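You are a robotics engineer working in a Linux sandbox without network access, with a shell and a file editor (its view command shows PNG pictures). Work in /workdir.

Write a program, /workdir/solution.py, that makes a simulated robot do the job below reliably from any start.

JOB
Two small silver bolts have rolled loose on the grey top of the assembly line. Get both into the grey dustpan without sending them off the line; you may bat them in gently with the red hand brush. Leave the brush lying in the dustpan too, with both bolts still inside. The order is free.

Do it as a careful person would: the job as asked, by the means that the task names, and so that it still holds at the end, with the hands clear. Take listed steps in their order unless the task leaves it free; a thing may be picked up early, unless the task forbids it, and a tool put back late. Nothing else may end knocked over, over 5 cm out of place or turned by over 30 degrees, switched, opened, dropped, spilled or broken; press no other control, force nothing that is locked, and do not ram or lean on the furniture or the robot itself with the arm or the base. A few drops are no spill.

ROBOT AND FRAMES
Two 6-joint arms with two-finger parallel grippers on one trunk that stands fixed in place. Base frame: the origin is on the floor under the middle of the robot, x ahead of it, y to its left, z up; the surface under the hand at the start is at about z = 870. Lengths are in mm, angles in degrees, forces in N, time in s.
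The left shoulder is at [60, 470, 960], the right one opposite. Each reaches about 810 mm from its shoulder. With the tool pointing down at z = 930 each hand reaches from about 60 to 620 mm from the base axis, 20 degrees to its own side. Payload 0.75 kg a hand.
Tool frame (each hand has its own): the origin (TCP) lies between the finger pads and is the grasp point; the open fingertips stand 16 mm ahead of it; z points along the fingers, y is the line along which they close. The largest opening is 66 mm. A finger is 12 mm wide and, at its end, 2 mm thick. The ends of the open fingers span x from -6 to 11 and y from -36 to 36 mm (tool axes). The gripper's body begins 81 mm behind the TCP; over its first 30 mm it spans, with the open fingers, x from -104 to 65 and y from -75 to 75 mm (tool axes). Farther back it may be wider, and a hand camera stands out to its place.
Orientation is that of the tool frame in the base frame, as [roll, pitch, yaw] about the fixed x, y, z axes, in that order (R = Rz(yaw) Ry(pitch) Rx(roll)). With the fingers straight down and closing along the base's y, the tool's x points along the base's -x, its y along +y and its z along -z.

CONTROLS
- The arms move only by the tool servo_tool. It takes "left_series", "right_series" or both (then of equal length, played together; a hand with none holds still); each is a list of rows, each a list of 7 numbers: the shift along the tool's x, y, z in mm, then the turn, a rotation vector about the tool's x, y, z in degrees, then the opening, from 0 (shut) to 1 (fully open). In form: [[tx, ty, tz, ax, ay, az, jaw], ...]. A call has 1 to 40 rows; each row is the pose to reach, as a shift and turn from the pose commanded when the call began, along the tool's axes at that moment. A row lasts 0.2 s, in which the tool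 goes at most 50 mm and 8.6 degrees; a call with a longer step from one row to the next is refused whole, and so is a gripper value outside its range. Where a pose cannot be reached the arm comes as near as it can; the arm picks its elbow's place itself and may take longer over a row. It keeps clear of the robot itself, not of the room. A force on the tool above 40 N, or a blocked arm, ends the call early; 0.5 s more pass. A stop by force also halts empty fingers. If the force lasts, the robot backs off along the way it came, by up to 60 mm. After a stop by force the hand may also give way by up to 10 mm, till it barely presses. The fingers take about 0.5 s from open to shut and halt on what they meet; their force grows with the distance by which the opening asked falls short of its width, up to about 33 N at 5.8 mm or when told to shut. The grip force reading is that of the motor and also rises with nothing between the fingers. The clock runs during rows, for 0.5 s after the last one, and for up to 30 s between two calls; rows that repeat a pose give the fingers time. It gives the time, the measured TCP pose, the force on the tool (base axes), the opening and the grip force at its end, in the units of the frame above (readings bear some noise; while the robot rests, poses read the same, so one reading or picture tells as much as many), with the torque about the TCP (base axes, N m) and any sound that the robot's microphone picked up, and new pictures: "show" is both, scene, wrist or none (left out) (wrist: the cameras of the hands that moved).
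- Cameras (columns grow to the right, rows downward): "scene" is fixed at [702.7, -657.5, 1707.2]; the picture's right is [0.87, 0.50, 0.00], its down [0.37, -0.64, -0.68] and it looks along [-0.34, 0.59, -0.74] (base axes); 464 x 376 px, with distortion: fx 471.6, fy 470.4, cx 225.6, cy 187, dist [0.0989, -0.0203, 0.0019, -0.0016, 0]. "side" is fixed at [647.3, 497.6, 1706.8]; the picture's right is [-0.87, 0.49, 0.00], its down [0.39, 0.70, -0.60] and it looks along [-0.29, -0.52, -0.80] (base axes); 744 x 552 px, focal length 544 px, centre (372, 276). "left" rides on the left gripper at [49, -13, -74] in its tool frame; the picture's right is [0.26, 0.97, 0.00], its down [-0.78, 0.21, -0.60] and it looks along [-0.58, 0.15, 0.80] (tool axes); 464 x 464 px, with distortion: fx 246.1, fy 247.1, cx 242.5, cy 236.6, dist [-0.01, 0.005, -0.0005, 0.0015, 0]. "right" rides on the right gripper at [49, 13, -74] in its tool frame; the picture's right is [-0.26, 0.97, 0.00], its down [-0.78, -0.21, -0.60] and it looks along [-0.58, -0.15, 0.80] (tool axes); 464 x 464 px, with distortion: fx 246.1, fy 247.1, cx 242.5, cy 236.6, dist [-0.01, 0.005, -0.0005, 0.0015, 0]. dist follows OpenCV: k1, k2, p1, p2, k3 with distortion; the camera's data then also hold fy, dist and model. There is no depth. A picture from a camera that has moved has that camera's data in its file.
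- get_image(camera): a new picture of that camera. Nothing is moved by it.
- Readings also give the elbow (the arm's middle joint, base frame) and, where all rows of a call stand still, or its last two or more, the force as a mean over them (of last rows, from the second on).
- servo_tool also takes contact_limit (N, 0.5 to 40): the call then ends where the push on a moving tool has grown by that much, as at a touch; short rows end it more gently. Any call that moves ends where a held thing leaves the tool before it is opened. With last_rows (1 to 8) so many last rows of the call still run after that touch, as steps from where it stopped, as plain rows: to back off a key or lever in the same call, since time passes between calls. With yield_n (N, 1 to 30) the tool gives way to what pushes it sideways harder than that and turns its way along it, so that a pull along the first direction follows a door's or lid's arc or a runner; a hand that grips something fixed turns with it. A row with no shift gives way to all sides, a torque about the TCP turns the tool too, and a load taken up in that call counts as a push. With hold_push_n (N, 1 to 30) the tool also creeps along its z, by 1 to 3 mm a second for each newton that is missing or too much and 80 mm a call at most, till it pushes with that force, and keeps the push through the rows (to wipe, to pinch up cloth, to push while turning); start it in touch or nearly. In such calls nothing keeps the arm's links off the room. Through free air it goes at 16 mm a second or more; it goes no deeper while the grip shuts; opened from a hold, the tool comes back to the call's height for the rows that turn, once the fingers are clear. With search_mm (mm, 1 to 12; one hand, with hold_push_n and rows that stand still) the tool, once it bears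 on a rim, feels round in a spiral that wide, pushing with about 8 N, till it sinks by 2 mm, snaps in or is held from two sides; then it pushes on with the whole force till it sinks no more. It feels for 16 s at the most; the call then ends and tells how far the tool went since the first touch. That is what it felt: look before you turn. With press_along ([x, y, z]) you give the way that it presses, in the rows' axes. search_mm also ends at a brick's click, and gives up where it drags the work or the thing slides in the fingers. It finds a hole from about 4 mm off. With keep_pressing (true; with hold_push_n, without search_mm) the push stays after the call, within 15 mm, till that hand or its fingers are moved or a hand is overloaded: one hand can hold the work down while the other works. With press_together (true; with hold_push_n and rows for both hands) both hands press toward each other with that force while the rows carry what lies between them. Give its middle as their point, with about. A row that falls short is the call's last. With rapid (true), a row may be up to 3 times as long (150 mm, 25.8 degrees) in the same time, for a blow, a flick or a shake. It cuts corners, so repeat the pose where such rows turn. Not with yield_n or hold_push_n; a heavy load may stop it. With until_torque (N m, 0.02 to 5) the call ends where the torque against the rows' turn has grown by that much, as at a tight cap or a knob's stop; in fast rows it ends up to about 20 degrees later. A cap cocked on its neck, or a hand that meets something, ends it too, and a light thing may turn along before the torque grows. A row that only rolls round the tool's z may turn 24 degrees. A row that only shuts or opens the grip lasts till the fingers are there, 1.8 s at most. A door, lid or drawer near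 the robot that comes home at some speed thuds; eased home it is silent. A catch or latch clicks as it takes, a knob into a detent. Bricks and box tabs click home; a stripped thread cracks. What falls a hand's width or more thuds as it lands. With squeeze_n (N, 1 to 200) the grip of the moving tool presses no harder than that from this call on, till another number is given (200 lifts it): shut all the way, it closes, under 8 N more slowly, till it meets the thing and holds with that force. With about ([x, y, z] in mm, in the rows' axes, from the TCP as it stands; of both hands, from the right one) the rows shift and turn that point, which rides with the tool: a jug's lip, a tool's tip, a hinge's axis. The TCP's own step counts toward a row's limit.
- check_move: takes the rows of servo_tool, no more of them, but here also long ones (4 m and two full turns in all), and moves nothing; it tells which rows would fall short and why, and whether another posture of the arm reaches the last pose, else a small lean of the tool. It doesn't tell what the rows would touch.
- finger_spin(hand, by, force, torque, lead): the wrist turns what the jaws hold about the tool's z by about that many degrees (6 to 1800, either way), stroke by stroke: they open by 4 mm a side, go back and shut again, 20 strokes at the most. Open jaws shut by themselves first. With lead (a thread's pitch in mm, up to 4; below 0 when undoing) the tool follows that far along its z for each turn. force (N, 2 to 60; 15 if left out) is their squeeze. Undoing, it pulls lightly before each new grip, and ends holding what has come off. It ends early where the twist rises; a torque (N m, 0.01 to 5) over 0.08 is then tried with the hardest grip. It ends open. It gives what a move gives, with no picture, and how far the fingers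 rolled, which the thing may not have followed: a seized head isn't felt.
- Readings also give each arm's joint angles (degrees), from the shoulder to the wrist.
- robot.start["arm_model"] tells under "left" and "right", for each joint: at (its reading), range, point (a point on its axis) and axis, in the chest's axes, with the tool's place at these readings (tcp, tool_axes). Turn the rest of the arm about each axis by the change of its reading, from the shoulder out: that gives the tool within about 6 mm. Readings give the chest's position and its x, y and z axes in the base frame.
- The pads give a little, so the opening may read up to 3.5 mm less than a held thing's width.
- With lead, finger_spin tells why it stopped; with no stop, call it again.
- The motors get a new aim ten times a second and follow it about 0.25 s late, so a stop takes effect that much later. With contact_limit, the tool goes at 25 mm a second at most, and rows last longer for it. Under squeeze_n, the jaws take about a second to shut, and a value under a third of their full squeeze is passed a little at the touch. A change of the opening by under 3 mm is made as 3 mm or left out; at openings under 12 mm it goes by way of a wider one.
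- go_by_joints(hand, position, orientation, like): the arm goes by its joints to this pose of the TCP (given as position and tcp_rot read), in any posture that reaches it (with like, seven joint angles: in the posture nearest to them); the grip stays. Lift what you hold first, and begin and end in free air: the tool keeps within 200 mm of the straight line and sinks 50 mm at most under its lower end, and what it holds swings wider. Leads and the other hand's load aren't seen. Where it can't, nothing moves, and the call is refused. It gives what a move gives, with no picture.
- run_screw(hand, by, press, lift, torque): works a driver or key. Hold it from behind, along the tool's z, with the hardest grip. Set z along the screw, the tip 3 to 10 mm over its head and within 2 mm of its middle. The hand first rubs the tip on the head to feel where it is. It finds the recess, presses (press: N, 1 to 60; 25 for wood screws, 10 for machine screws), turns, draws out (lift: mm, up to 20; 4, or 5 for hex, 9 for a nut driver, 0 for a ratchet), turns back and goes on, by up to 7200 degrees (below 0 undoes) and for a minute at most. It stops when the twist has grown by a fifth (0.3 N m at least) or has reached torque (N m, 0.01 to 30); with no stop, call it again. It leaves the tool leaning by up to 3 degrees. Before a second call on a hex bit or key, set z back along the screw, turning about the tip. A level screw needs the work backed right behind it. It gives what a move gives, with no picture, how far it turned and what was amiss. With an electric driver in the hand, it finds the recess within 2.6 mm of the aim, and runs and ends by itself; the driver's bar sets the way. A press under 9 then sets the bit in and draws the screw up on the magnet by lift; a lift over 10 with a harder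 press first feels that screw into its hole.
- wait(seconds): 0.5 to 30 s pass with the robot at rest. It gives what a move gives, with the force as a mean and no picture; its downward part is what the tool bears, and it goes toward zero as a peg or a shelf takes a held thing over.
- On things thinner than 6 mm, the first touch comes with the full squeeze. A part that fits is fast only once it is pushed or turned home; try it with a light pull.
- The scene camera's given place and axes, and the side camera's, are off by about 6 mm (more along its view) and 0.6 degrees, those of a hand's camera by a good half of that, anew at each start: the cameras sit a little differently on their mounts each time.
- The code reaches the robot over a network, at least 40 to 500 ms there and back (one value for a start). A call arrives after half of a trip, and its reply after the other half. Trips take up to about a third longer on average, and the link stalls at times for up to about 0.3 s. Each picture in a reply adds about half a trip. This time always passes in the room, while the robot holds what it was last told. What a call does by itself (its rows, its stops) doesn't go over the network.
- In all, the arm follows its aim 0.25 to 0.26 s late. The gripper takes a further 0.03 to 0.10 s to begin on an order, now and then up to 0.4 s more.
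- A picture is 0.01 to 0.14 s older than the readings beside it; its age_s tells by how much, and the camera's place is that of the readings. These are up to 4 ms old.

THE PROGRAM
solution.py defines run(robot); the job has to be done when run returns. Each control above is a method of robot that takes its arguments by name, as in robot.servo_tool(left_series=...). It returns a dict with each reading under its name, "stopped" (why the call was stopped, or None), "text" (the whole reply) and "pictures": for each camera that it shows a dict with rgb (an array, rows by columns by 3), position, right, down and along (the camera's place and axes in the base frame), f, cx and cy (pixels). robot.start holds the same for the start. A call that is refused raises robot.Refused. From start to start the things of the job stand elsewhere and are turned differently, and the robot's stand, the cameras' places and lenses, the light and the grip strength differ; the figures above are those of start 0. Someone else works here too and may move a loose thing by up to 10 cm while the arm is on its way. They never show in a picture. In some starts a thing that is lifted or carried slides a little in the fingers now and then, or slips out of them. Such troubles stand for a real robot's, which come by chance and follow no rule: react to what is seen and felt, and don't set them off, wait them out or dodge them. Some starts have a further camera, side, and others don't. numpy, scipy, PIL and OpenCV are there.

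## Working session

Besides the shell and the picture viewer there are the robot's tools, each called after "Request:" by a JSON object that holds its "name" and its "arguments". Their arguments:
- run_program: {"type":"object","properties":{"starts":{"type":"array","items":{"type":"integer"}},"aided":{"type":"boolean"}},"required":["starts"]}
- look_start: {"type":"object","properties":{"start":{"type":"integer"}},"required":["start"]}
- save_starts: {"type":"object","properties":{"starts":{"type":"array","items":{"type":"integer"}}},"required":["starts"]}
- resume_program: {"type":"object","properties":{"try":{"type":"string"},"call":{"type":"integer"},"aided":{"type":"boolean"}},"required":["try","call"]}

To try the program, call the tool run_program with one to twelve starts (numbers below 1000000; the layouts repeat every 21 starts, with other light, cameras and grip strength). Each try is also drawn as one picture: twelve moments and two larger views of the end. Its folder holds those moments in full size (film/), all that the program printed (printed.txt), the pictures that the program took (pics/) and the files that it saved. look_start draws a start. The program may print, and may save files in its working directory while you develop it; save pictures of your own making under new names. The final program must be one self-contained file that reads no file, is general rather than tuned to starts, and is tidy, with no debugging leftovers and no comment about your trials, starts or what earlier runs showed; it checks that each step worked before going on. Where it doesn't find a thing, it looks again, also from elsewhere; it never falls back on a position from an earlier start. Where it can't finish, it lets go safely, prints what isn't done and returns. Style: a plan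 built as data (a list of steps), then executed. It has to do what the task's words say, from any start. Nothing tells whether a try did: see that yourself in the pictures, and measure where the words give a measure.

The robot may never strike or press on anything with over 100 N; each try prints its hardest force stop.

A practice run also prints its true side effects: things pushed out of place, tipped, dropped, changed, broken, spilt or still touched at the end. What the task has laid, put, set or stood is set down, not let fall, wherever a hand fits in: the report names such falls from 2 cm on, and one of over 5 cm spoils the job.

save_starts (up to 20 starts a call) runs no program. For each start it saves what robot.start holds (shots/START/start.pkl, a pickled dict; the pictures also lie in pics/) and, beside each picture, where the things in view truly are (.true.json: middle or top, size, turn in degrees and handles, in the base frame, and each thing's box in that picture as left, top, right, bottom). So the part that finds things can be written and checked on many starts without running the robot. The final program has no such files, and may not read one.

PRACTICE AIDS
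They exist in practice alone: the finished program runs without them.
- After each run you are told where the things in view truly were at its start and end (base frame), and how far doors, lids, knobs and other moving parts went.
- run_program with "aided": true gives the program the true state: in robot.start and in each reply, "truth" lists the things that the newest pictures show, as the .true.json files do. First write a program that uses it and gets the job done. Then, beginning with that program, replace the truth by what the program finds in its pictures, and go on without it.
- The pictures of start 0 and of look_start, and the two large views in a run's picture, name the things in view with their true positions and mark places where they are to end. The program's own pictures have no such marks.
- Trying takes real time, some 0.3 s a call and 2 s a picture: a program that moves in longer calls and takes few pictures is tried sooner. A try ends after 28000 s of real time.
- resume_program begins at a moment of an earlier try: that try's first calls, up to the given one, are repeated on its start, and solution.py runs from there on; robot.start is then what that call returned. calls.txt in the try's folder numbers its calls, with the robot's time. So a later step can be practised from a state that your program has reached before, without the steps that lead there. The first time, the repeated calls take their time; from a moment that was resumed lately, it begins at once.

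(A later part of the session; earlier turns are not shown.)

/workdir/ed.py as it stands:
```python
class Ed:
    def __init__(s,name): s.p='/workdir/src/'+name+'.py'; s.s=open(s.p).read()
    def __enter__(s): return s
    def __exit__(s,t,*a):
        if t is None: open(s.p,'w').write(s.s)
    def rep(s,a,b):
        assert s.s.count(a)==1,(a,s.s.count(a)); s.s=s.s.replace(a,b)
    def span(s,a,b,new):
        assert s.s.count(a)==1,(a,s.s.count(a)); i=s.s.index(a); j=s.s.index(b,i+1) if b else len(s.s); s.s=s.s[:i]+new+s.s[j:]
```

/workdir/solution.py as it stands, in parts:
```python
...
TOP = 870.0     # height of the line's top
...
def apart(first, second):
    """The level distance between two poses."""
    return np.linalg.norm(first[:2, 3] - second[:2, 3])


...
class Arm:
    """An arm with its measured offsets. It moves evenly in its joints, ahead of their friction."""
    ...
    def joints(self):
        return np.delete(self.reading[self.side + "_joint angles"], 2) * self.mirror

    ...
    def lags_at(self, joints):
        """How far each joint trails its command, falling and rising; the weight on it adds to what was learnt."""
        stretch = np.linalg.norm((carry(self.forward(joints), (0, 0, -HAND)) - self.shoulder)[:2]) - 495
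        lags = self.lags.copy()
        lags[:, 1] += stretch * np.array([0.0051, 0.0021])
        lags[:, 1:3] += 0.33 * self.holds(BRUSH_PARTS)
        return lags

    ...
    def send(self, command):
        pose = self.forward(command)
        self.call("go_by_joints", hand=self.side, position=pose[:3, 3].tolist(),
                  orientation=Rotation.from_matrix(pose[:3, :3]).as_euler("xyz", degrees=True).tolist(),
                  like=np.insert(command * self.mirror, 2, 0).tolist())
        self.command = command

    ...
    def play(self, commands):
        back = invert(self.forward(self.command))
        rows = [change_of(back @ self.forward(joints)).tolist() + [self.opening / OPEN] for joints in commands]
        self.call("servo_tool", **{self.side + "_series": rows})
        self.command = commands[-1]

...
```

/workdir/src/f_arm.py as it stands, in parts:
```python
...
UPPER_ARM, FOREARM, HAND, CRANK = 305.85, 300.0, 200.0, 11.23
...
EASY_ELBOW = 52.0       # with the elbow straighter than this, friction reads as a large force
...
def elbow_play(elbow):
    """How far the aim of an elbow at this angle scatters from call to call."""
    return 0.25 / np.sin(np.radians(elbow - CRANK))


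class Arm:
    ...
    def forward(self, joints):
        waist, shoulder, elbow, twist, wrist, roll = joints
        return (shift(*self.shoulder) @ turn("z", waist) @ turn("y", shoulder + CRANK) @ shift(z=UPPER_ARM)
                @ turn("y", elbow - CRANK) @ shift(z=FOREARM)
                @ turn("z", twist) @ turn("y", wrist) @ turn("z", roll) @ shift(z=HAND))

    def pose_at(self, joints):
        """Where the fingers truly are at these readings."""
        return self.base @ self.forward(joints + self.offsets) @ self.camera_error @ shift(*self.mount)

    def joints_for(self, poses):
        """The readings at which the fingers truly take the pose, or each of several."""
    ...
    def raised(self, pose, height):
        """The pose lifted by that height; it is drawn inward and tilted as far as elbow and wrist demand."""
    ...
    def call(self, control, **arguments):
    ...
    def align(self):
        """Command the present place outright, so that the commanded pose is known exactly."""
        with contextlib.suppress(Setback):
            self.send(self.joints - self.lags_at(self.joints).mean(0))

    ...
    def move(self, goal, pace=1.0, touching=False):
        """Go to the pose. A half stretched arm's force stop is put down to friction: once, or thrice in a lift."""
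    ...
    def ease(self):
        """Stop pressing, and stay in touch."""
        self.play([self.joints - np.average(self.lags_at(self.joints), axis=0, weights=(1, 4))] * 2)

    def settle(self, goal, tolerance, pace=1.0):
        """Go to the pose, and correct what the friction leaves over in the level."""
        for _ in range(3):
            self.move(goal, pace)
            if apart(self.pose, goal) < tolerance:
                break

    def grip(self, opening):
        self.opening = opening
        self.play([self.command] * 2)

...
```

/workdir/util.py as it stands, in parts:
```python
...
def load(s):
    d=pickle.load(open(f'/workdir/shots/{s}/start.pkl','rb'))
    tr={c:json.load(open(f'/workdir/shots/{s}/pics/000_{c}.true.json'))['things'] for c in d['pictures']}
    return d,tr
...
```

```bash
cd /workdir && grep -A40 "look.*take_brush" runs/020_start50/dev.txt | cut -c1-170 | grep -v "study"; grep "plan_carry\|check_hold" runs/020_start{50,51,47,58,42,60}/dev.txt | cut -c10-210
cat > src/x6.py <<'E'
def run(robot):
    def rep(tag,r):
        b=[t for t in r.get('truth',[]) if 'brush' in t['name']]
        print(tag, r['right_position'], r['right_tcp_rot'], 'w', r['right_grip_width'], b and (b[0]['centre'], b[0]['yaw'], b[0]['tilt'], b[0]['foot_top_z']), r['stopped'])
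    w=robot.start['right_grip_width']
    for jaw in (0,w+7,w+7,66,66):
        rep(jaw,robot.servo_tool(right_series=[[0,0,0,0,0,0,jaw/66]]*2,show='both'))
E
cat src/a_geom.py src/x6.py > solution.py
```

```text
[104 264] look #23 right take_brush lean 38
[105 266] move r to [ 594. -205.  114.] err [0.4 0.1 0.8] rot 0.1 w 53.8 el 56.8 F 21
[106 267] move r to [ 599. -217.   92.] err [ 0.6  0.7 -0.9] rot 0.2 w 53.8 el 61.4 F 28
[107 269] move r to [ 605. -232.   64.] err [0.7 0.2 2.2] rot 0.1 w 53.8 el 65.5 F 6
[108 271] grip r 0 -> 28.5 z 64.7 F 5
[109 273] move r to [ 606. -232.  123.] err [-0.2  0.5 -4.2] rot 0.8 w 28.5 el 58.0 F 12
[110 275] move r to [ 606. -232.  145.] err [-0.5  0.5 -1.3] rot 0.4 w 28.5 el 53.5 F 11
[113 283] move r to [584. -66. 143.] err [-1.1  1.1 -3.2] rot 0.8 w 22.2 el 43.7 F 8
[114 283] TRUTH hand brush [609. -36. 969.] 61
[114 283] look #24 left watch_pan lean 32
[114 283] find_pan 0.75 n78 (589,39,0 y-1) d 1.9
[114 283] check_hold [-6.7 -0.  10.7 -0.  34.  -0. ] match 0.78 droop 0 truth tilt [38]
[115 290] move r to [565. -80. 193.] err [ 1.2  0.4 -4. ] rot 0.6 w 22.2 el 43.2 F 27
[118 296] move r to [598. -51. 137.] err [-0.4  0.5 -3.2] rot 0.7 w 22.2 el 62.3 F 30
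[119 298] move r to [598. -51. 107.] err [ 0.5 -0.5  1.6] rot 0.5 w 22.2 el 65.7 F 5
[120 299] move r to [598. -51.  84.] err [ 0.3 -0.1  3.3] rot 0.5 w 22.2 el 68.0 F 5
[121 301] move r to [598. -51.  68.] err [ 1.3 -0.5  5.9] rot 0.8 w 21.8 el 69.3 F 6 T
[122 302] move r to [598. -51.  64.] err [0.3 0.2 6. ] rot 0.5 w 21.8 el 69.4 F 5 T
[123 304] move r to [598. -51.  60.] err [ 1.1 -0.   7.6] rot 0.9 w 21.8 el 69.7 F 5 T
[124 305] move r to [598. -51.  56.] err [1.5 0.3 9.9] rot 1.0 w 21.8 el 69.8 F 6 T
[125 306] ease z 66.8 F [-1.7, 0.5, -1.5]
[126 307] grip r 29 -> 28.9 z 67.1 F 7
[127 308] grip r 54 -> 53.4 z 70.0 F 9
[128 310] move r to [585. -46. 100.] err [-0.2 -1.3 -0.5] rot 0.3 w 53.8 el 71.5 F 23 T
[129 312] move r to [585. -48. 129.] err [-1.2  0.2  0.5] rot 0.2 w 53.8 el 68.9 F 9
[129 312] let_go [598. -51.  68.] lean 54 roll -30 open 54 q [ 35.  40.  69.  37.  18. -77.]
[130 316] move r to [483. -69. 185.] err [ 0.2 -0.5  1.5] rot 0.3 w 65.5 el 60.5 F 10
[131 316] TRUTH terminal bolt [588. 101. 879.] -123
[131 316] TRUTH terminal bolt [569. 113. 879.] -12
[131 316] TRUTH hand brush [656.  -1. 897.] 100
[131 316] look #25 right inspect_pan lean 30
[131 316] find_pan 0.59 n50 (589,39,0 y-1) d 1.4
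[132 324] move l to [290. 450. 270.] err [1.1 0.  1.2] rot 0.3 w 65.5 el 96.6 F 13
[133 331] move r to [ 290. -450.  270.] err [-1.4  0.2 -0.5] rot 0.3 w 65.5 el 97.6 F 14
start50/dev.txt:[22 65] plan_carry cost 103 [ 612. -229.   64.] lean 30 roll 0 open 54 q [24. 32. 72.  2. 43.  3.] u -33 place (579,-9,3 y60) in pan (-12,-48,3 y60)
start50/dev.txt:[102 259] plan_carry cost 116 [ 612. -229.   64.] lean 38 roll -30 open 54 q [ 34.  39.  63. -34.  60.  19.] u -33 place (612,-19,3 y72) in pan (24,-60,3 y72)
start50/dev.txt:[114 283] check_hold [-6.7 -0.  10.7 -0.  34.  -0. ] match 0.78 droop 0 truth tilt [38]
start51/dev.txt:[24 61] plan_carry cost 84 [ 488. -294.   64.] lean 30 roll 0 open 54 q [ 23.   8. 111.  -6.  33.   7.] u -33 place (524,42,3 y45) in pan (36,36,3 y-120)
start51/dev.txt:[95 245] plan_carry cost 85 [ 487. -294.   64.] lean 30 roll 0 open 54 q [ 23.   8. 111.  -6.  33.   7.] u -33 place (524,44,3 y44) in pan (36,36,3 y-120)
start51/dev.txt:[108 278] check_hold [-0.  0. -0.  0.  0.  0.] match 0.66 droop 0 truth tilt [0]
start47/dev.txt:[26 60] plan_carry cost 83 [ 421. -124.   57.] lean 40 roll 0 open 66 q [ 58.  40.  65. -38.  92. 117.] u 63 place (534,123,3 y-121) in pan (36,24,3 y-120)
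start47/dev.txt:[89 204] plan_carry cost 83 [ 421. -123.   57.] lean 40 roll 0 open 66 q [ 58.  40.  64. -38.  92. 117.] u 63 place (535,123,3 y-121) in pan (36,24,3 y-120)
start47/dev.txt:[102 241] check_hold [-0.  0. -0.  0.  0.  0.] match 0.82 droop 0 truth tilt [0]
start58/dev.txt:[23 60] plan_carry cost 85 [ 505. -281.   57.] lean 40 roll 0 open 66 q [ 37.  17. 101. -48.  49.  91.] u 63 place (650,-5,3 y-132) in pan (48,12,3 y-132)
start58/dev.txt:[100 260] plan_carry cost 80 [ 505. -281.   57.] lean 40 roll 0 open 66 q [ 37.  17. 102. -48.  49.  91.] u 63 place (638,7,3 y-121) in pan (36,24,3 y-120)
start58/dev.txt:[113 296] check_hold [ 0.  0. -0.  0.  0.  0.] match 0.81 droop 0 truth tilt [1]
start42/dev.txt:[19 50] plan_carry cost 94 [ 424. -336.   57.] lean 30 roll 0 open 66 q [ 12.  -2. 124.  25.  39. -56.] u 22 place (496,15,3 y38) in pan (-24,72,3 y-48)
start42/dev.txt:[88 208] plan_carry cost 95 [ 425. -335.   57.] lean 30 roll 0 open 66 q [ 13.  -2. 124.  25.  39. -55.] u 22 place (496,15,3 y38) in pan (-24,72,3 y-48)
start42/dev.txt:[103 242] check_hold [ 0.   0.  -0.   0.  12.6 -0. ] match 0.59 droop 0 truth tilt [12]
start60/dev.txt:[17 52] plan_carry cost 58 [ 414. -171.   57.] lean 35 roll 0 open 66 q [  34.   47.   48.   20.  111. -146.] u 33 place (571,39,3 y-133) in pan (-24,12,3 y-48)
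start60/dev.txt:[98 257] plan_carry cost 61 [ 414. -172.   57.] lean 35 roll 0 open 66 q [  34.   47.   48.   20.  111. -146.] u 33 place (572,40,3 y-133) in pan (-24,12,3 y-48)
start60/dev.txt:[114 308] check_hold [ 0. -0. -0.  0.  0.  0.] match 0.79 droop 0 truth tilt [1]
```

Request:
{"name": "resume_program", "arguments": {"try": "020_start48", "call": 149, "aided": true}}

```text
start 48: the program ran to its end; ended at 310 s after 5 calls; force stops 1, the hardest at 40 N; side effects: none; picture: runs/021_start48/film.png
truly, at the start (base frame, mm): terminal bolt middle [611.0, 215.0, 875.0], turned -136.0 degrees; dustpan middle [602.0, 50.0, 902.0], turned 0.0 degrees; terminal bolt middle [732.0, 239.0, 875.0], turned -147.0 degrees; hand brush middle [727.0, -170.0, 909.0], turned 158.0 degrees
truly, at the end (base frame, mm): terminal bolt middle [620.0, 128.0, 879.0], turned -166.0 degrees; dustpan middle [602.0, 50.0, 902.0], turned 0.0 degrees; terminal bolt middle [631.0, 103.0, 879.0], turned 178.0 degrees; hand brush middle [548.0, -272.0, 888.0], turned 110.0 degrees; wired breaker chassis middle [664.0, -518.0, 915.0], turned -91.0 degrees; wired breaker chassis middle [486.0, -636.0, 915.0], turned -89.0 degrees; wired breaker chassis middle [668.0, -636.0, 915.0], turned -91.0 degrees
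0 [522.6, -216.2, 928.0] [161.6, 39.3, 104.6] w 35.6 ([562.0, -264.0, 909.0], 122.0, 9, [866.0, 953.0]) None
42.6 [522.5, -216.2, 928.1] [161.7, 39.3, 104.6] w 42.5 ([559.0, -264.0, 909.0], 121.0, 15, [867.0, 951.0]) None
42.6 [522.5, -216.2, 928.2] [161.7, 39.3, 104.6] w 42.5 ([559.0, -264.0, 909.0], 121.0, 15, [867.0, 951.0]) None
66 [522.4, -216.1, 928.1] [161.7, 39.2, 104.5] w 65.5 ([548.0, -272.0, 888.0], 110.0, 90, [870.0, 906.0]) None
66 [522.3, -216.1, 928.1] [161.6, 39.2, 104.5] w 65.5 ([548.0, -272.0, 888.0], 110.0, 90, [870.0, 906.0]) None
```

```bash
cd /workdir && for s in 60 59 80; do echo == $s; grep -v "__init__ SETBACK\|study\|TRUTH" runs/020_start$s/dev.txt | grep -B3 -A1 STOP | sed 's/the force on the tool.*elbows/EL/' | cut -c1-130; done; grep -c . runs/020_start60/calls.txt; sed -n 98,135p runs/020_start60/calls.txt | tr '\n' ';'
```

```text
== 60
[114 308] look #24 left watch_pan lean 32
[114 308] find_pan 0.68 n63 (563,18,0 y-84) d 3.4
[114 308] check_hold [ 0. -0. -0.  0.  0.  0.] match 0.79 droop 0 truth tilt [1]
[116 314] STOP stopped (right hand): EL 91.5 34.4
[121 320] STOP stopped in row 5 (right hand): EL 91.6 35.7
[123 323] move r to [535.  -1. 127.] err [ 0.7  0.5 -2. ] rot 0.1 w 35.5 el 35.4 F 16
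[124 325] move r to [544.   9.  90.] err [ 0.1 -1.2 -6.3] rot 0.6 w 35.5 el 36.1 F 5
[125 327] STOP stopped in row 5 (right hand): EL 91.7 34.9
[127 330] move r to [547.  11.  76.] err [-0.2  0.5  1.1] rot 0.2 w 35.5 el 35.1 F 17
--
[134 339] move r to [544.   9.  89.] err [ 0.2  0.7 -5.6] rot 0.7 w 65.5 el 35.6 F 9 T
[137 342] move r to [537.   3. 118.] err [-0.2  0.1 -2.8] rot 0.4 w 65.5 el 35.4 F 15
[137 342] let_go [550.  14.  60.] lean 35 roll -0 open 66 q [45. 54. 35.  3. 53. -1.]
[139 344] STOP stopped (right hand): EL 91.9 34.6
[142 348] STOP stopped (right hand): EL 91.9 33.6
[145 352] STOP stopped (right hand): EL 91.9 32.7
[148 355] STOP stopped (right hand): EL 91.9 31.6
[149 356] move l to [342. 216. 298.] err [-2.2  1.1  0.3] rot 0.6 w 65.9 el 91.9 F 1 T
[152 360] STOP stopped in row 2 (right hand): EL 92.0 29.8
[154 363] move r to [518. -22. 211.] err [-0.4  0.5 -5.5] rot 0.6 w 65.5 el 32.1 F 5 T
[156 368] move l to [290. 450. 270.] err [-0.1 -0.5 -0.4] rot 0.4 w 65.9 el 97.1 F 8
[158 370] STOP stopped (right hand): EL 97.1 31.1
[168 397] move r to [ 290. -450.  270.] err [1.2 0.1 0.6] rot 0.2 w 65.5 el 96.7 F 16
== 59
[87 184] grip l 0 -> 31.3 z 20.3 F 6
[87 184] plan_bolt_release cost 44 [535.  19.  21.] lean 50 roll 0 open 47 q [-43.  39.  78.   1.  13.  -5.] in pan [50. -0. 11.]
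[91 190] move l to [744. 193.  86.] err [ 0.6  0.1 -6.4] rot 0.6 w 31.3 el 32.5 F 8
[94 193] STOP stopped (left hand): EL 30.9 86.7
[99 197] STOP stopped (left hand): EL 30.4 86.7
[100 198] grip l 0 -> 31.3 z 173.3 F 14
== 80
[85 192] grip l 38 -> 38.2 z 23.7 F 11
[86 194] grip l 47 -> 47.2 z 22.4 F 14
[88 196] move l to [575. -67.  52.] err [ 1.9 -0.8 -0.3] rot 0.3 w 47.2 el 32.9 F 8 T
[90 198] STOP stopped (left hand): EL 31.3 86.6
[93 201] STOP stopped (left hand): EL 29.6 86.6
[95 203] STOP stopped in row 3 (left hand): EL 29.4 86.6
[97 206] move l to [572. -62. 137.] err [ 0.1  0.5 -5. ] rot 0.4 w 47.2 el 30.6 F 19 T
168
98 256.9 s get_image;99 266.1 s servo_tool;100 268.6 s servo_tool;101 271.2 s servo_tool;102 271.5 s get_image;103 273.7 s servo_tool;104 275.9 s servo_tool;105 278.1 s servo_tool;106 280.2 s servo_tool;107 282.4 s servo_tool;108 283.8 s servo_tool;109 286.0 s servo_tool;110 290.0 s servo_tool;111 297.4 s servo_tool;112 304.8 s servo_tool;113 308.0 s servo_tool;114 308.3 s get_image;115 312.8 s go_by_joints;116 314.1 s go_by_joints;117 315.1 s go_by_joints;118 316.1 s go_by_joints;119 317.1 s go_by_joints;120 318.1 s go_by_joints;121 319.8 s servo_tool;122 320.8 s go_by_joints;123 322.8 s servo_tool;124 325.2 s servo_tool;125 326.9 s servo_tool;126 327.9 s go_by_joints;127 330.0 s servo_tool;128 331.8 s servo_tool;129 333.4 s servo_tool;130 334.6 s servo_tool;131 335.8 s servo_tool;132 337.1 s servo_tool;133 338.2 s go_by_joints;134 339.2 s go_by_joints;135 340.2 s go_by_joints;
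```

```bash
cd /workdir && cat > src/x7.py <<'E'
def run(robot):
    arm=Arm(robot,'right'); np.set_printoptions(suppress=True,precision=1); arm.opening=0
    def gj(c):
        try: arm.send(c)
        except Setback as e: print('gjstop',end=' ')
    def Q(sh,el): return np.array([45,sh,el,0,130-sh-el,0.])
    gj(Q(25,60)); gj(Q(25,42))
    def up(dsh,lead,rate,n,mode):
        q=arm.joints; lag=arm.lags_at(q)[0]; c0=arm.command.copy()
        first=c0.copy(); first[1:3]=q[1:3]-lag[1:3]-(0,lead)
        last=first+[0,dsh,dsh*rate,0,-dsh*(1+rate),0]
        s=(1-np.cos(np.pi*np.arange(1,n+1)/n))/2
        cs=first+np.outer(s,last-first)
        if mode=='lin': cs[:,2]=np.linspace(first[2],last[2],n)
        cs[0]=(cs[0]+c0)/2
        rel=last+[0,1.0,0.35,0,0,0]
        if mode=='soft': rel=last+[0,1.0,0,0,0,0]
        try: arm.play([*cs,last,last,rel]); return '.'
        except Setback as e:
            t=arm.reading['stopped']; return t.split('row ')[1].split()[0] if 'row' in t else 'e'
    for el in (33,):
      for lead,rate,n,mode in ((.67,0,10,''),(.67,0,5,''),(.67,.15,10,''),(.67,.15,10,'lin'),(.3,.3,10,''),(.3,.3,10,'lin'),(.67,0,20,''),(1.3,0,10,''),(.67,.15,5,'soft')):
        o=[]; E=[]
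        for k in range(10):
            gj(Q(38,el-4)); gj(Q(48,el+.6)); e0=arm.joints[2]
            o.append(up(-7,lead,rate,n,mode)); E.append(arm.joints[2]-e0)
        print(el,lead,rate,n,mode,' '.join(o),'del',np.mean(E).round(1),np.std(E).round(2))
E
cat src/[a-f]_*.py src/x7.py > solution.py
```

```text
(no output)
```

Request:
{"name": "run_program", "arguments": {"starts": [17], "aided": true}}

```text
start 17: the program ran to its end; ended at 583 s after 272 calls; force stops 0; side effects: none; picture: runs/022_start17/film.png
truly, at the start (base frame, mm): terminal bolt middle [687.0, 250.0, 875.0], turned -11.0 degrees; dustpan middle [628.0, -18.0, 902.0], turned 161.0 degrees; terminal bolt middle [760.0, 189.0, 875.0], turned -101.0 degrees; hand brush middle [553.0, -306.0, 909.0], turned 165.0 degrees
truly, at the end (base frame, mm): terminal bolt middle [687.0, 250.0, 875.0], turned -11.0 degrees; dustpan middle [628.0, -18.0, 902.0], turned 161.0 degrees; terminal bolt middle [760.0, 189.0, 875.0], turned -101.0 degrees; hand brush middle [553.0, -306.0, 909.0], turned 165.0 degrees
33 0.67 0 10  . . . . . . . . . . del -0.6 0.38
33 0.67 0 5  . . . . . . . . . . del -1.0 0.82
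33 0.67 0.15 10  . . . . . . . . . . del -2.0 0.55
33 0.67 0.15 10 lin . . . . . . . . . . del -1.9 0.5
33 0.3 0.3 10  . . . . . . . . . . del -2.4 0.56
33 0.3 0.3 10 lin . . . . . . . . . . del -2.5 0.85
33 0.67 0 20  . . . . . . . . . . del -1.1 0.33
33 1.3 0 10  . . . . . . . . . . del -1.7 0.53
33 0.67 0.15 5 soft . . . . . . . . . . del -2.1 0.45
```

```bash
cd /workdir && python3 - <<'E'
import pickle,numpy as np
np.set_printoptions(suppress=True,precision=2,linewidth=200)
for r,lo,hi in (('016_start17',64,112),('020_start60',110,128)):
  for g in pickle.load(open(f'runs/{r}/glides.pkl','rb')):
    if lo<=g['n']<=hi and g['start'][2]<45: print(g['n'],g['side'][0],g['start'],'way',(g['target']-g['start'])[[1,2,4]],'end-target',(g['end']-g['target'])[[1,2,4]],'tgt-cmd',(g['target']-g['command'])[[1,2]],g['F'])
E
cat > src/x7.py <<'E'
def run(robot):
    arm=Arm(robot,'left'); np.set_printoptions(suppress=True,precision=1); arm.opening=0
    def gj(c):
        try: arm.send(c)
        except Setback as e: print('gjstop',end=' ')
    def Q(sh,el): return np.array([-24,sh,el,12,127-sh-el,-18.])
    gj(Q(25,60)); gj(Q(25,42))
    def up(dsh,lead,rate,n,mode):
        q=arm.joints; lag=arm.lags_at(q)[0]; c0=arm.command.copy()
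        first=c0.copy(); first[1:3]=q[1:3]-lag[1:3]-(0,lead)
        last=first+[0,dsh,dsh*rate,0,-dsh*(1+rate)*(mode!='nowrist'),0]
        s=(1-np.cos(np.pi*np.arange(1,n+1)/n))/2
        cs=first+np.outer(s,last-first)
        if mode=='lin': cs[:,2]=np.linspace(first[2],last[2],n)
        cs[0]=(cs[0]+c0)/2
        rel=last+[0,1.0,0.35,0,0,0]
        try: arm.play([*cs,last,last,rel]); return '.'
        except Setback as e:
            t=arm.reading['stopped']; return t.split('row ')[1].split()[0] if 'row' in t else 'e'
    for el in (33,30):
      for lead,rate,n,mode in ((.67,0,10,''),(.67,0,10,'nowrist'),(.67,.15,10,''),(.3,.3,10,''),(.67,0,20,''),(.3,.15,20,'lin')):
        o=[]; E=[]
        for k in range(8):
            gj(Q(48,el-3.5)); gj(Q(58,el+.6)); e0=arm.joints[2]
            o.append(up(-7,lead,rate,n,mode)); E.append(arm.joints[2]-e0)
        print(el,lead,rate,n,mode,' '.join(o),'del',np.mean(E).round(1),np.std(E).round(2))
E
cat src/[a-f]_*.py src/x7.py > solution.py
```

```text
64 l [-22.8  53.   41.7   5.9  35.1 -10.9] way [ -0.37 -10.46  11.29] end-target [0.07 0.16 0.11] tgt-cmd [2.84 0.84] [-7.8, 2.6, -4.1]
65 l [-22.9  52.7  31.4   6.7  46.5 -12. ] way [ 6.35  0.55 -7.17] end-target [ 0.25  0.25 -0.23] tgt-cmd [ 0.35 -0.02] [16.6, -6.7, 1.0]
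66 l [-22.9  59.3  32.2   7.7  39.1 -13.4] way [-0.3  -1.57  1.72] end-target [ 0.2   0.27 -0.22] tgt-cmd [2.87 0.88] [27.4, -10.4, 1.8]
67 l [-23.   59.2  30.9   8.4  40.6 -14.2] way [ 3.16  0.46 -3.96] end-target [ 0.14 -0.66  0.56] tgt-cmd [0.45 0.05] [-23.9, 11.9, -2.6]
68 l [-23.2  62.5  30.7   9.   37.2 -14.7] way [ 1.33  0.81 -2.17] end-target [-0.63  0.49  0.07] tgt-cmd [ 0.5  -0.12] [-17.8, 7.7, 7.1]
69 l [-23.2  63.2  32.    8.4  35.1 -14.3] way [ 0.37  0.81 -1.09] end-target [-0.37 -0.41 -0.01] tgt-cmd [ 0.5  -0.12] [16.2, -7.0, 10.6]
100 l [-37.8  44.7  29.2  -5.5  60.1   3.6] way [ 13.9    3.72 -23.72] end-target [-0.2   0.58 -0.28] tgt-cmd [ 0.5  -0.12] [-9.1, 11.1, -2.3]
103 l [-46.5  58.4  33.5   1.8  36.1  -5. ] way [ 1.01  0.74 -1.86] end-target [-0.01  0.56 -0.24] tgt-cmd [0.42 0.03] [-11.6, 12.0, -3.5]
104 l [-46.5  59.4  34.8   1.5  34.   -5.1] way [-0.3  -2.36  2.51] end-target [ 0.1  -0.04  0.29] tgt-cmd [2.95 0.95] [0.2, 0.0, -3.3]
105 l [-46.5  59.2  32.4   1.5  36.8  -5. ] way [ 2.13  0.71 -3.34] end-target [ 0.37 -0.51  0.24] tgt-cmd [0.42 0.17] [8.6, -9.2, 0.9]
106 l [-46.5  61.7  32.6   1.7  33.7  -5.2] way [ 1.04  0.8  -1.94] end-target [-0.14 -0.    0.14] tgt-cmd [0.57 0.04] [-11.8, 13.1, 5.6]
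109 l [-46.5  62.7  33.7   1.8  30.7  -5.7] way [-2.09 -0.68  2.77] end-target [ 0.19  0.08 -0.07] tgt-cmd [2.99 0.94] [-1.7, 2.9, -7.3]
112 l [-46.6  54.2  32.3   1.5  40.   -5.5] way [-0.03 -0.03  0.86] end-target [0.03 0.03 0.14] tgt-cmd [1.75 0.46] [-16.8, 17.1, -6.6]
112 r [ 39.2  32.8  35.1  12.1 103.  -71.3] way [  8.27   0.55 -37.74] end-target [ 0.33 -0.25  0.64] tgt-cmd [0.46 0.45] [-8.2, -8.5, -7.3]
113 r [44.5 41.4 35.4  2.9 65.9 -1.1] way [ 7.8   0.66 -9.18] end-target [ 0.1  -0.26  0.38] tgt-cmd [0.63 0.41] [-20.6, -19.9, -10.5]
120 r [44.5 48.2 34.   3.4 60.  -1.4] way [-1.8  -0.65  2.44] end-target [ 0.7   0.25 -0.04] tgt-cmd [-2.17 -2.3 ] [25.2, 24.6, 5.9]
123 r [44.5 47.2 35.6  3.3 60.8 -1.5] way [-0.27 -0.27 -0.86] end-target [ 0.17  0.07 -0.14] tgt-cmd [3.19 1.03] [-9.9, -9.2, -9.0]
124 r [44.5 47.1 35.4  3.  59.8 -1.4] way [ 3.31  0.65 -4.28] end-target [ 0.49  0.05 -0.02] tgt-cmd [0.66 0.37] [1.7, 1.6, -4.0]
127 r [44.5 50.6 34.7  3.  57.6 -1.4] way [ 1.56  0.66 -3.14] end-target [ 0.04 -0.26  0.14] tgt-cmd [0.82 0.38] [-10.9, -11.1, -6.1]
128 r [44.5 52.2 35.1  3.3 54.6 -1.4] way [ 1.37  0.64 -1.93] end-target [-0.37  0.36 -0.17] tgt-cmd [0.84 0.34] [-1.3, -1.8, 3.1]
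```

Request:
{"name": "run_program", "arguments": {"starts": [17], "aided": true}}

```text
start 17: the program ran to its end; ended at 631 s after 290 calls; force stops 42, the hardest at 47 N; side effects: none; picture: runs/023_start17/film.png
truly, at the start (base frame, mm): terminal bolt middle [687.0, 250.0, 875.0], turned -11.0 degrees; dustpan middle [628.0, -18.0, 902.0], turned 161.0 degrees; terminal bolt middle [760.0, 189.0, 875.0], turned -101.0 degrees; hand brush middle [553.0, -306.0, 909.0], turned 165.0 degrees
truly, at the end (base frame, mm): terminal bolt middle [687.0, 250.0, 875.0], turned -11.0 degrees; dustpan middle [628.0, -18.0, 902.0], turned 161.0 degrees; terminal bolt middle [760.0, 189.0, 875.0], turned -101.0 degrees; hand brush middle [553.0, -306.0, 909.0], turned 165.0 degrees
33 0.67 0 10  . 13 . 7 . . . . del -0.6 0.41
33 0.67 0 10 nowrist 9 9 11 7 7 8 7 7 del -1.0 0.37
33 0.67 0.15 10  . . . . . . . . del -2.0 0.38
gjstop 33 0.3 0.3 10  . . 13 . 13 . . 13 del -3.0 0.7
33 0.67 0 20  22 . 23 7 19 16 10 7 del -1.2 0.41
33 0.3 0.15 20 lin . . 16 . . . . . del -1.6 0.24
30 0.67 0 10  . . 4 . . 13 . . del -0.7 0.83
30 0.67 0 10 nowrist 13 6 7 . 7 . 9 6 del -1.0 0.68
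30 0.67 0.15 10  . . . . . . 6 . del -2.1 0.89
30 0.3 0.3 10  . . . . . . . . del -2.2 0.42
gjstop 30 0.67 0 20  4 14 11 21 7 . 7 13 del -0.9 0.38
30 0.3 0.15 20 lin 4 . . . . 8 . 23 del -1.1 1.04
```

```bash
cd /workdir && cat > e63.py <<'E'
from ed import Ed
with Ed('f_arm') as e:
    e.rep('''STIFF_ELBOW = 38.0      # and with it straighter than this, only moves by joints lift the arm evenly enough
''','')
    e.rep('''def elbow_play(elbow):
    """How far the aim of an elbow at this angle scatters from call to call."""
    return 0.25 / np.sin(np.radians(elbow - CRANK))
''','''def elbow_play(elbow, shoulder_turn=0.0):
    """How far an elbow at this angle has to turn to stay pressed against its friction while the shoulder turns."""
    return 0.25 / np.sin(np.radians(elbow - CRANK)) * (1 + abs(shoulder_turn) / RATE)
''')
    e.rep('LEAST_GRIP =','RATE, RELIEF = 4.5, ((0.5, 0), (0.9, 0.6))\nLEAST_GRIP =')
    e.rep('''        elbow = min(self.joints_for(pose)[2] - 0.1, EASY_ELBOW)
''','''        elbow = self.joints_for(pose)[2]
        elbow = min(elbow + elbow_play(elbow) - elbow_play(elbow, height / 10) - 0.1, EASY_ELBOW)
''')
    e.rep('np.arange(0, 200, 0.5)','np.arange(-4, 200, 0.5)')
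    e.rep('''            result = poses[(self.joints_for(poses)[:, 2] > elbow).argmax()]
''','''            result = poses[(self.joints_for(poses)[:, 2] > elbow).argmax()]
''')
    e.rep("np.array([0.3, elbow_play(elbows[0])])","np.array([0.3, elbow_play(elbows[0], way[1])])")
    e.span('            shares = np.sort((np.linspace(*elbows','        stations = [start + shares[0]','''            bends = np.geomspace(*np.subtract(elbows, 20), int(np.log((elbows[1] - 20) / (elbows[0] - 20)) / 0.6) + 2) + 20
            shares = np.sort((bends - start[2]) / way[2])
''')
    e.span('            corner, lift = start + (before','            corner[1:3] -= lift','''            corner, leg = start + (before + after) / 2 * way, (after - before) * abs(way[1:3])
            lift = leg / 2 + (0.3, elbow_play(corner[2] - leg[1] / 2, leg[0]))
''')
    e.span('            relief = [last + slack','        poses = [self.forward(start','''            relief = [last + slack * (0, *shares, 0, 0, 0) for shares in RELIEF]
''')
    e.span('        count = (6 * np.linalg','        surprise = ','''        count = (6 * np.linalg.norm(steps, axis=2).max(0) / (19, 3.8)).max() / pace
        legs = int(count // 32) + 1
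        rows = np.arange(1, int(count / legs) + 4)
        for leg in range(legs):
            commands = first + np.outer((leg + (1 - np.cos(np.pi * rows / rows[-1])) / 2) / legs, last - first)
            commands[0] = (commands[0] + self.command) / 2
            self.play([*commands, commands[-1], *(relief if leg == legs - 1 else [])])
''')
    e.rep('''                pace = min(pace, 0.5)
''','')
    e.span('    def send(self','    def play(','''    def align(self):
        """Command the present place outright, so that the commanded pose is known exactly."""
        command = self.joints - self.lags_at(self.joints).mean(0)
        pose = self.forward(command)
        with contextlib.suppress(Setback):
            self.call("go_by_joints", hand=self.side, position=pose[:3, 3].tolist(),
                      orientation=Rotation.from_matrix(pose[:3, :3]).as_euler("xyz", degrees=True).tolist(),
                      like=np.insert(command * self.mirror, 2, 0).tolist())
            self.command = command

''')
E
python3 e63.py; cat > src/x7.py <<'E'
def run(robot):
    global RATE,RELIEF
    arm=Arm(robot,'left'); np.set_printoptions(suppress=True,precision=1); arm.opening=0
    S=[]; call=arm.call
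    def c2(control,**k):
        el=arm.joints[2]; sh=arm.joints[1]
        try: call(control,**k)
        except Setback as e:
            t=str(e); n=len(k.get('left_series',[]))
            S.append(f"{tag}:{t.split('row ')[1].split()[0] if 'row ' in t else 'e'}/{n}@{el:.0f}{'u' if arm.joints[1]<sh else 'd'}"); raise
    arm.call=c2; tag='i'; arm.align()
    G=arm.pose_at(np.array([-24,60,33,12,34,-18.])); N=arm.pose_at(np.array([-30,30,62,5,50,-5.]))
    arm.move(N); print('z',G[2,3]-TOP)
    for RATE,RELIEF in ((4.5,((.5,0),(.9,.6))),(3,((.5,0),(.9,.6))),(4.5,((.5,0),(.7,.2))),(4.5,((0,0),(.5,0),(.9,.9)))):
        S.clear(); E=[]; lo=[]
        for k in range(6):
            try:
                tag='in'; arm.move(arm.raised(G,50)); lo.append(arm.joints[2])
                tag='set'; arm.settle(arm.raised(G,14),2.0); E.append(apart(arm.pose,G))
                tag='dn'; arm.move(G,touching=True); E.append(apart(arm.pose,G)); arm.ease(); arm.grip(0)
                tag='up'; arm.move(arm.raised(arm.pose,70),0.7); lo.append(arm.joints[2])
                tag='out'; arm.move(N,0.7)
            except Setback as e: S.append('FAIL'); arm.align()
        print(RATE,RELIEF,S,'err',np.reshape(E[:len(E)//2*2],(-1,2)).mean(0),'el',np.mean(lo).round(1),min(lo),'lags',arm.lags[:,2])
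E
cat src/[a-f]_*.py src/x7.py > solution.py; sed -n '/def raised/,/def backed/p' src/f_arm.py
```

```text
    def raised(self, pose, height):
        """The pose lifted by that height; it is drawn inward and tilted as far as elbow and wrist demand."""
        frame = shift(*pose[:3, 3]) @ turn("z", self.bearing(pose[:3, 3] - HAND * pose[:3, 2]))
        elbow = self.joints_for(pose)[2]
        elbow = min(elbow + elbow_play(elbow) - elbow_play(elbow, height / 10) - 0.1, EASY_ELBOW)
        shifts = np.array([frame @ shift(-draw, 0, height) for draw in np.arange(-4, 200, 0.5)])
        for tilt in range(0, 60, 2):
            poses = shifts @ turn("y", -tilt) @ invert(frame) @ pose
            result = poses[(self.joints_for(poses)[:, 2] > elbow).argmax()]
            if self.joints_for(result)[4] < JOINTS_HIGH[4]:
                break
        return result

    def backed(self, pose, height):
```

Request:
{"name": "run_program", "arguments": {"starts": [17], "aided": true}}

```text
start 17: the program ran to its end; ended at 1036 s after 393 calls; force stops 13, the hardest at 40 N; side effects: none; picture: runs/024_start17/film.png
truly, at the start (base frame, mm): terminal bolt middle [687.0, 250.0, 875.0], turned -11.0 degrees; dustpan middle [628.0, -18.0, 902.0], turned 161.0 degrees; terminal bolt middle [760.0, 189.0, 875.0], turned -101.0 degrees; hand brush middle [553.0, -306.0, 909.0], turned 165.0 degrees
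truly, at the end (base frame, mm): terminal bolt middle [687.0, 250.0, 875.0], turned -11.0 degrees; dustpan middle [628.0, -18.0, 902.0], turned 161.0 degrees; terminal bolt middle [760.0, 189.0, 875.0], turned -101.0 degrees; hand brush middle [553.0, -306.0, 909.0], turned 165.0 degrees
z 54.790150906110625
4.5 ((0.5, 0), (0.9, 0.6)) ['out:6/10@30u'] err [2.7 1.7] el 32.1 30.6 lags [0.7 0.1]
3 ((0.5, 0), (0.9, 0.6)) ['out:4/10@30u', 'out:10/10@33u', 'FAIL', 'out:11/11@30u', 'in:9/9@40u', 'out:3/10@29u'] err [2.5 1.9] el 31.9 30.5 lags [ 0.9 -0.1]
4.5 ((0.5, 0), (0.7, 0.2)) ['up:11/11@37u', 'in:9/9@39u', 'up:11/11@35u', 'out:4/10@30u'] err [3.1 2.1] el 32.8 29.6 lags [ 0.5 -0. ]
4.5 ((0, 0), (0.5, 0), (0.9, 0.9)) ['out:4/11@31u', 'out:4/10@32u', 'out:12/12@32u'] err [2.3 2. ] el 32.8 31.1 lags [ 1. -0.]
```

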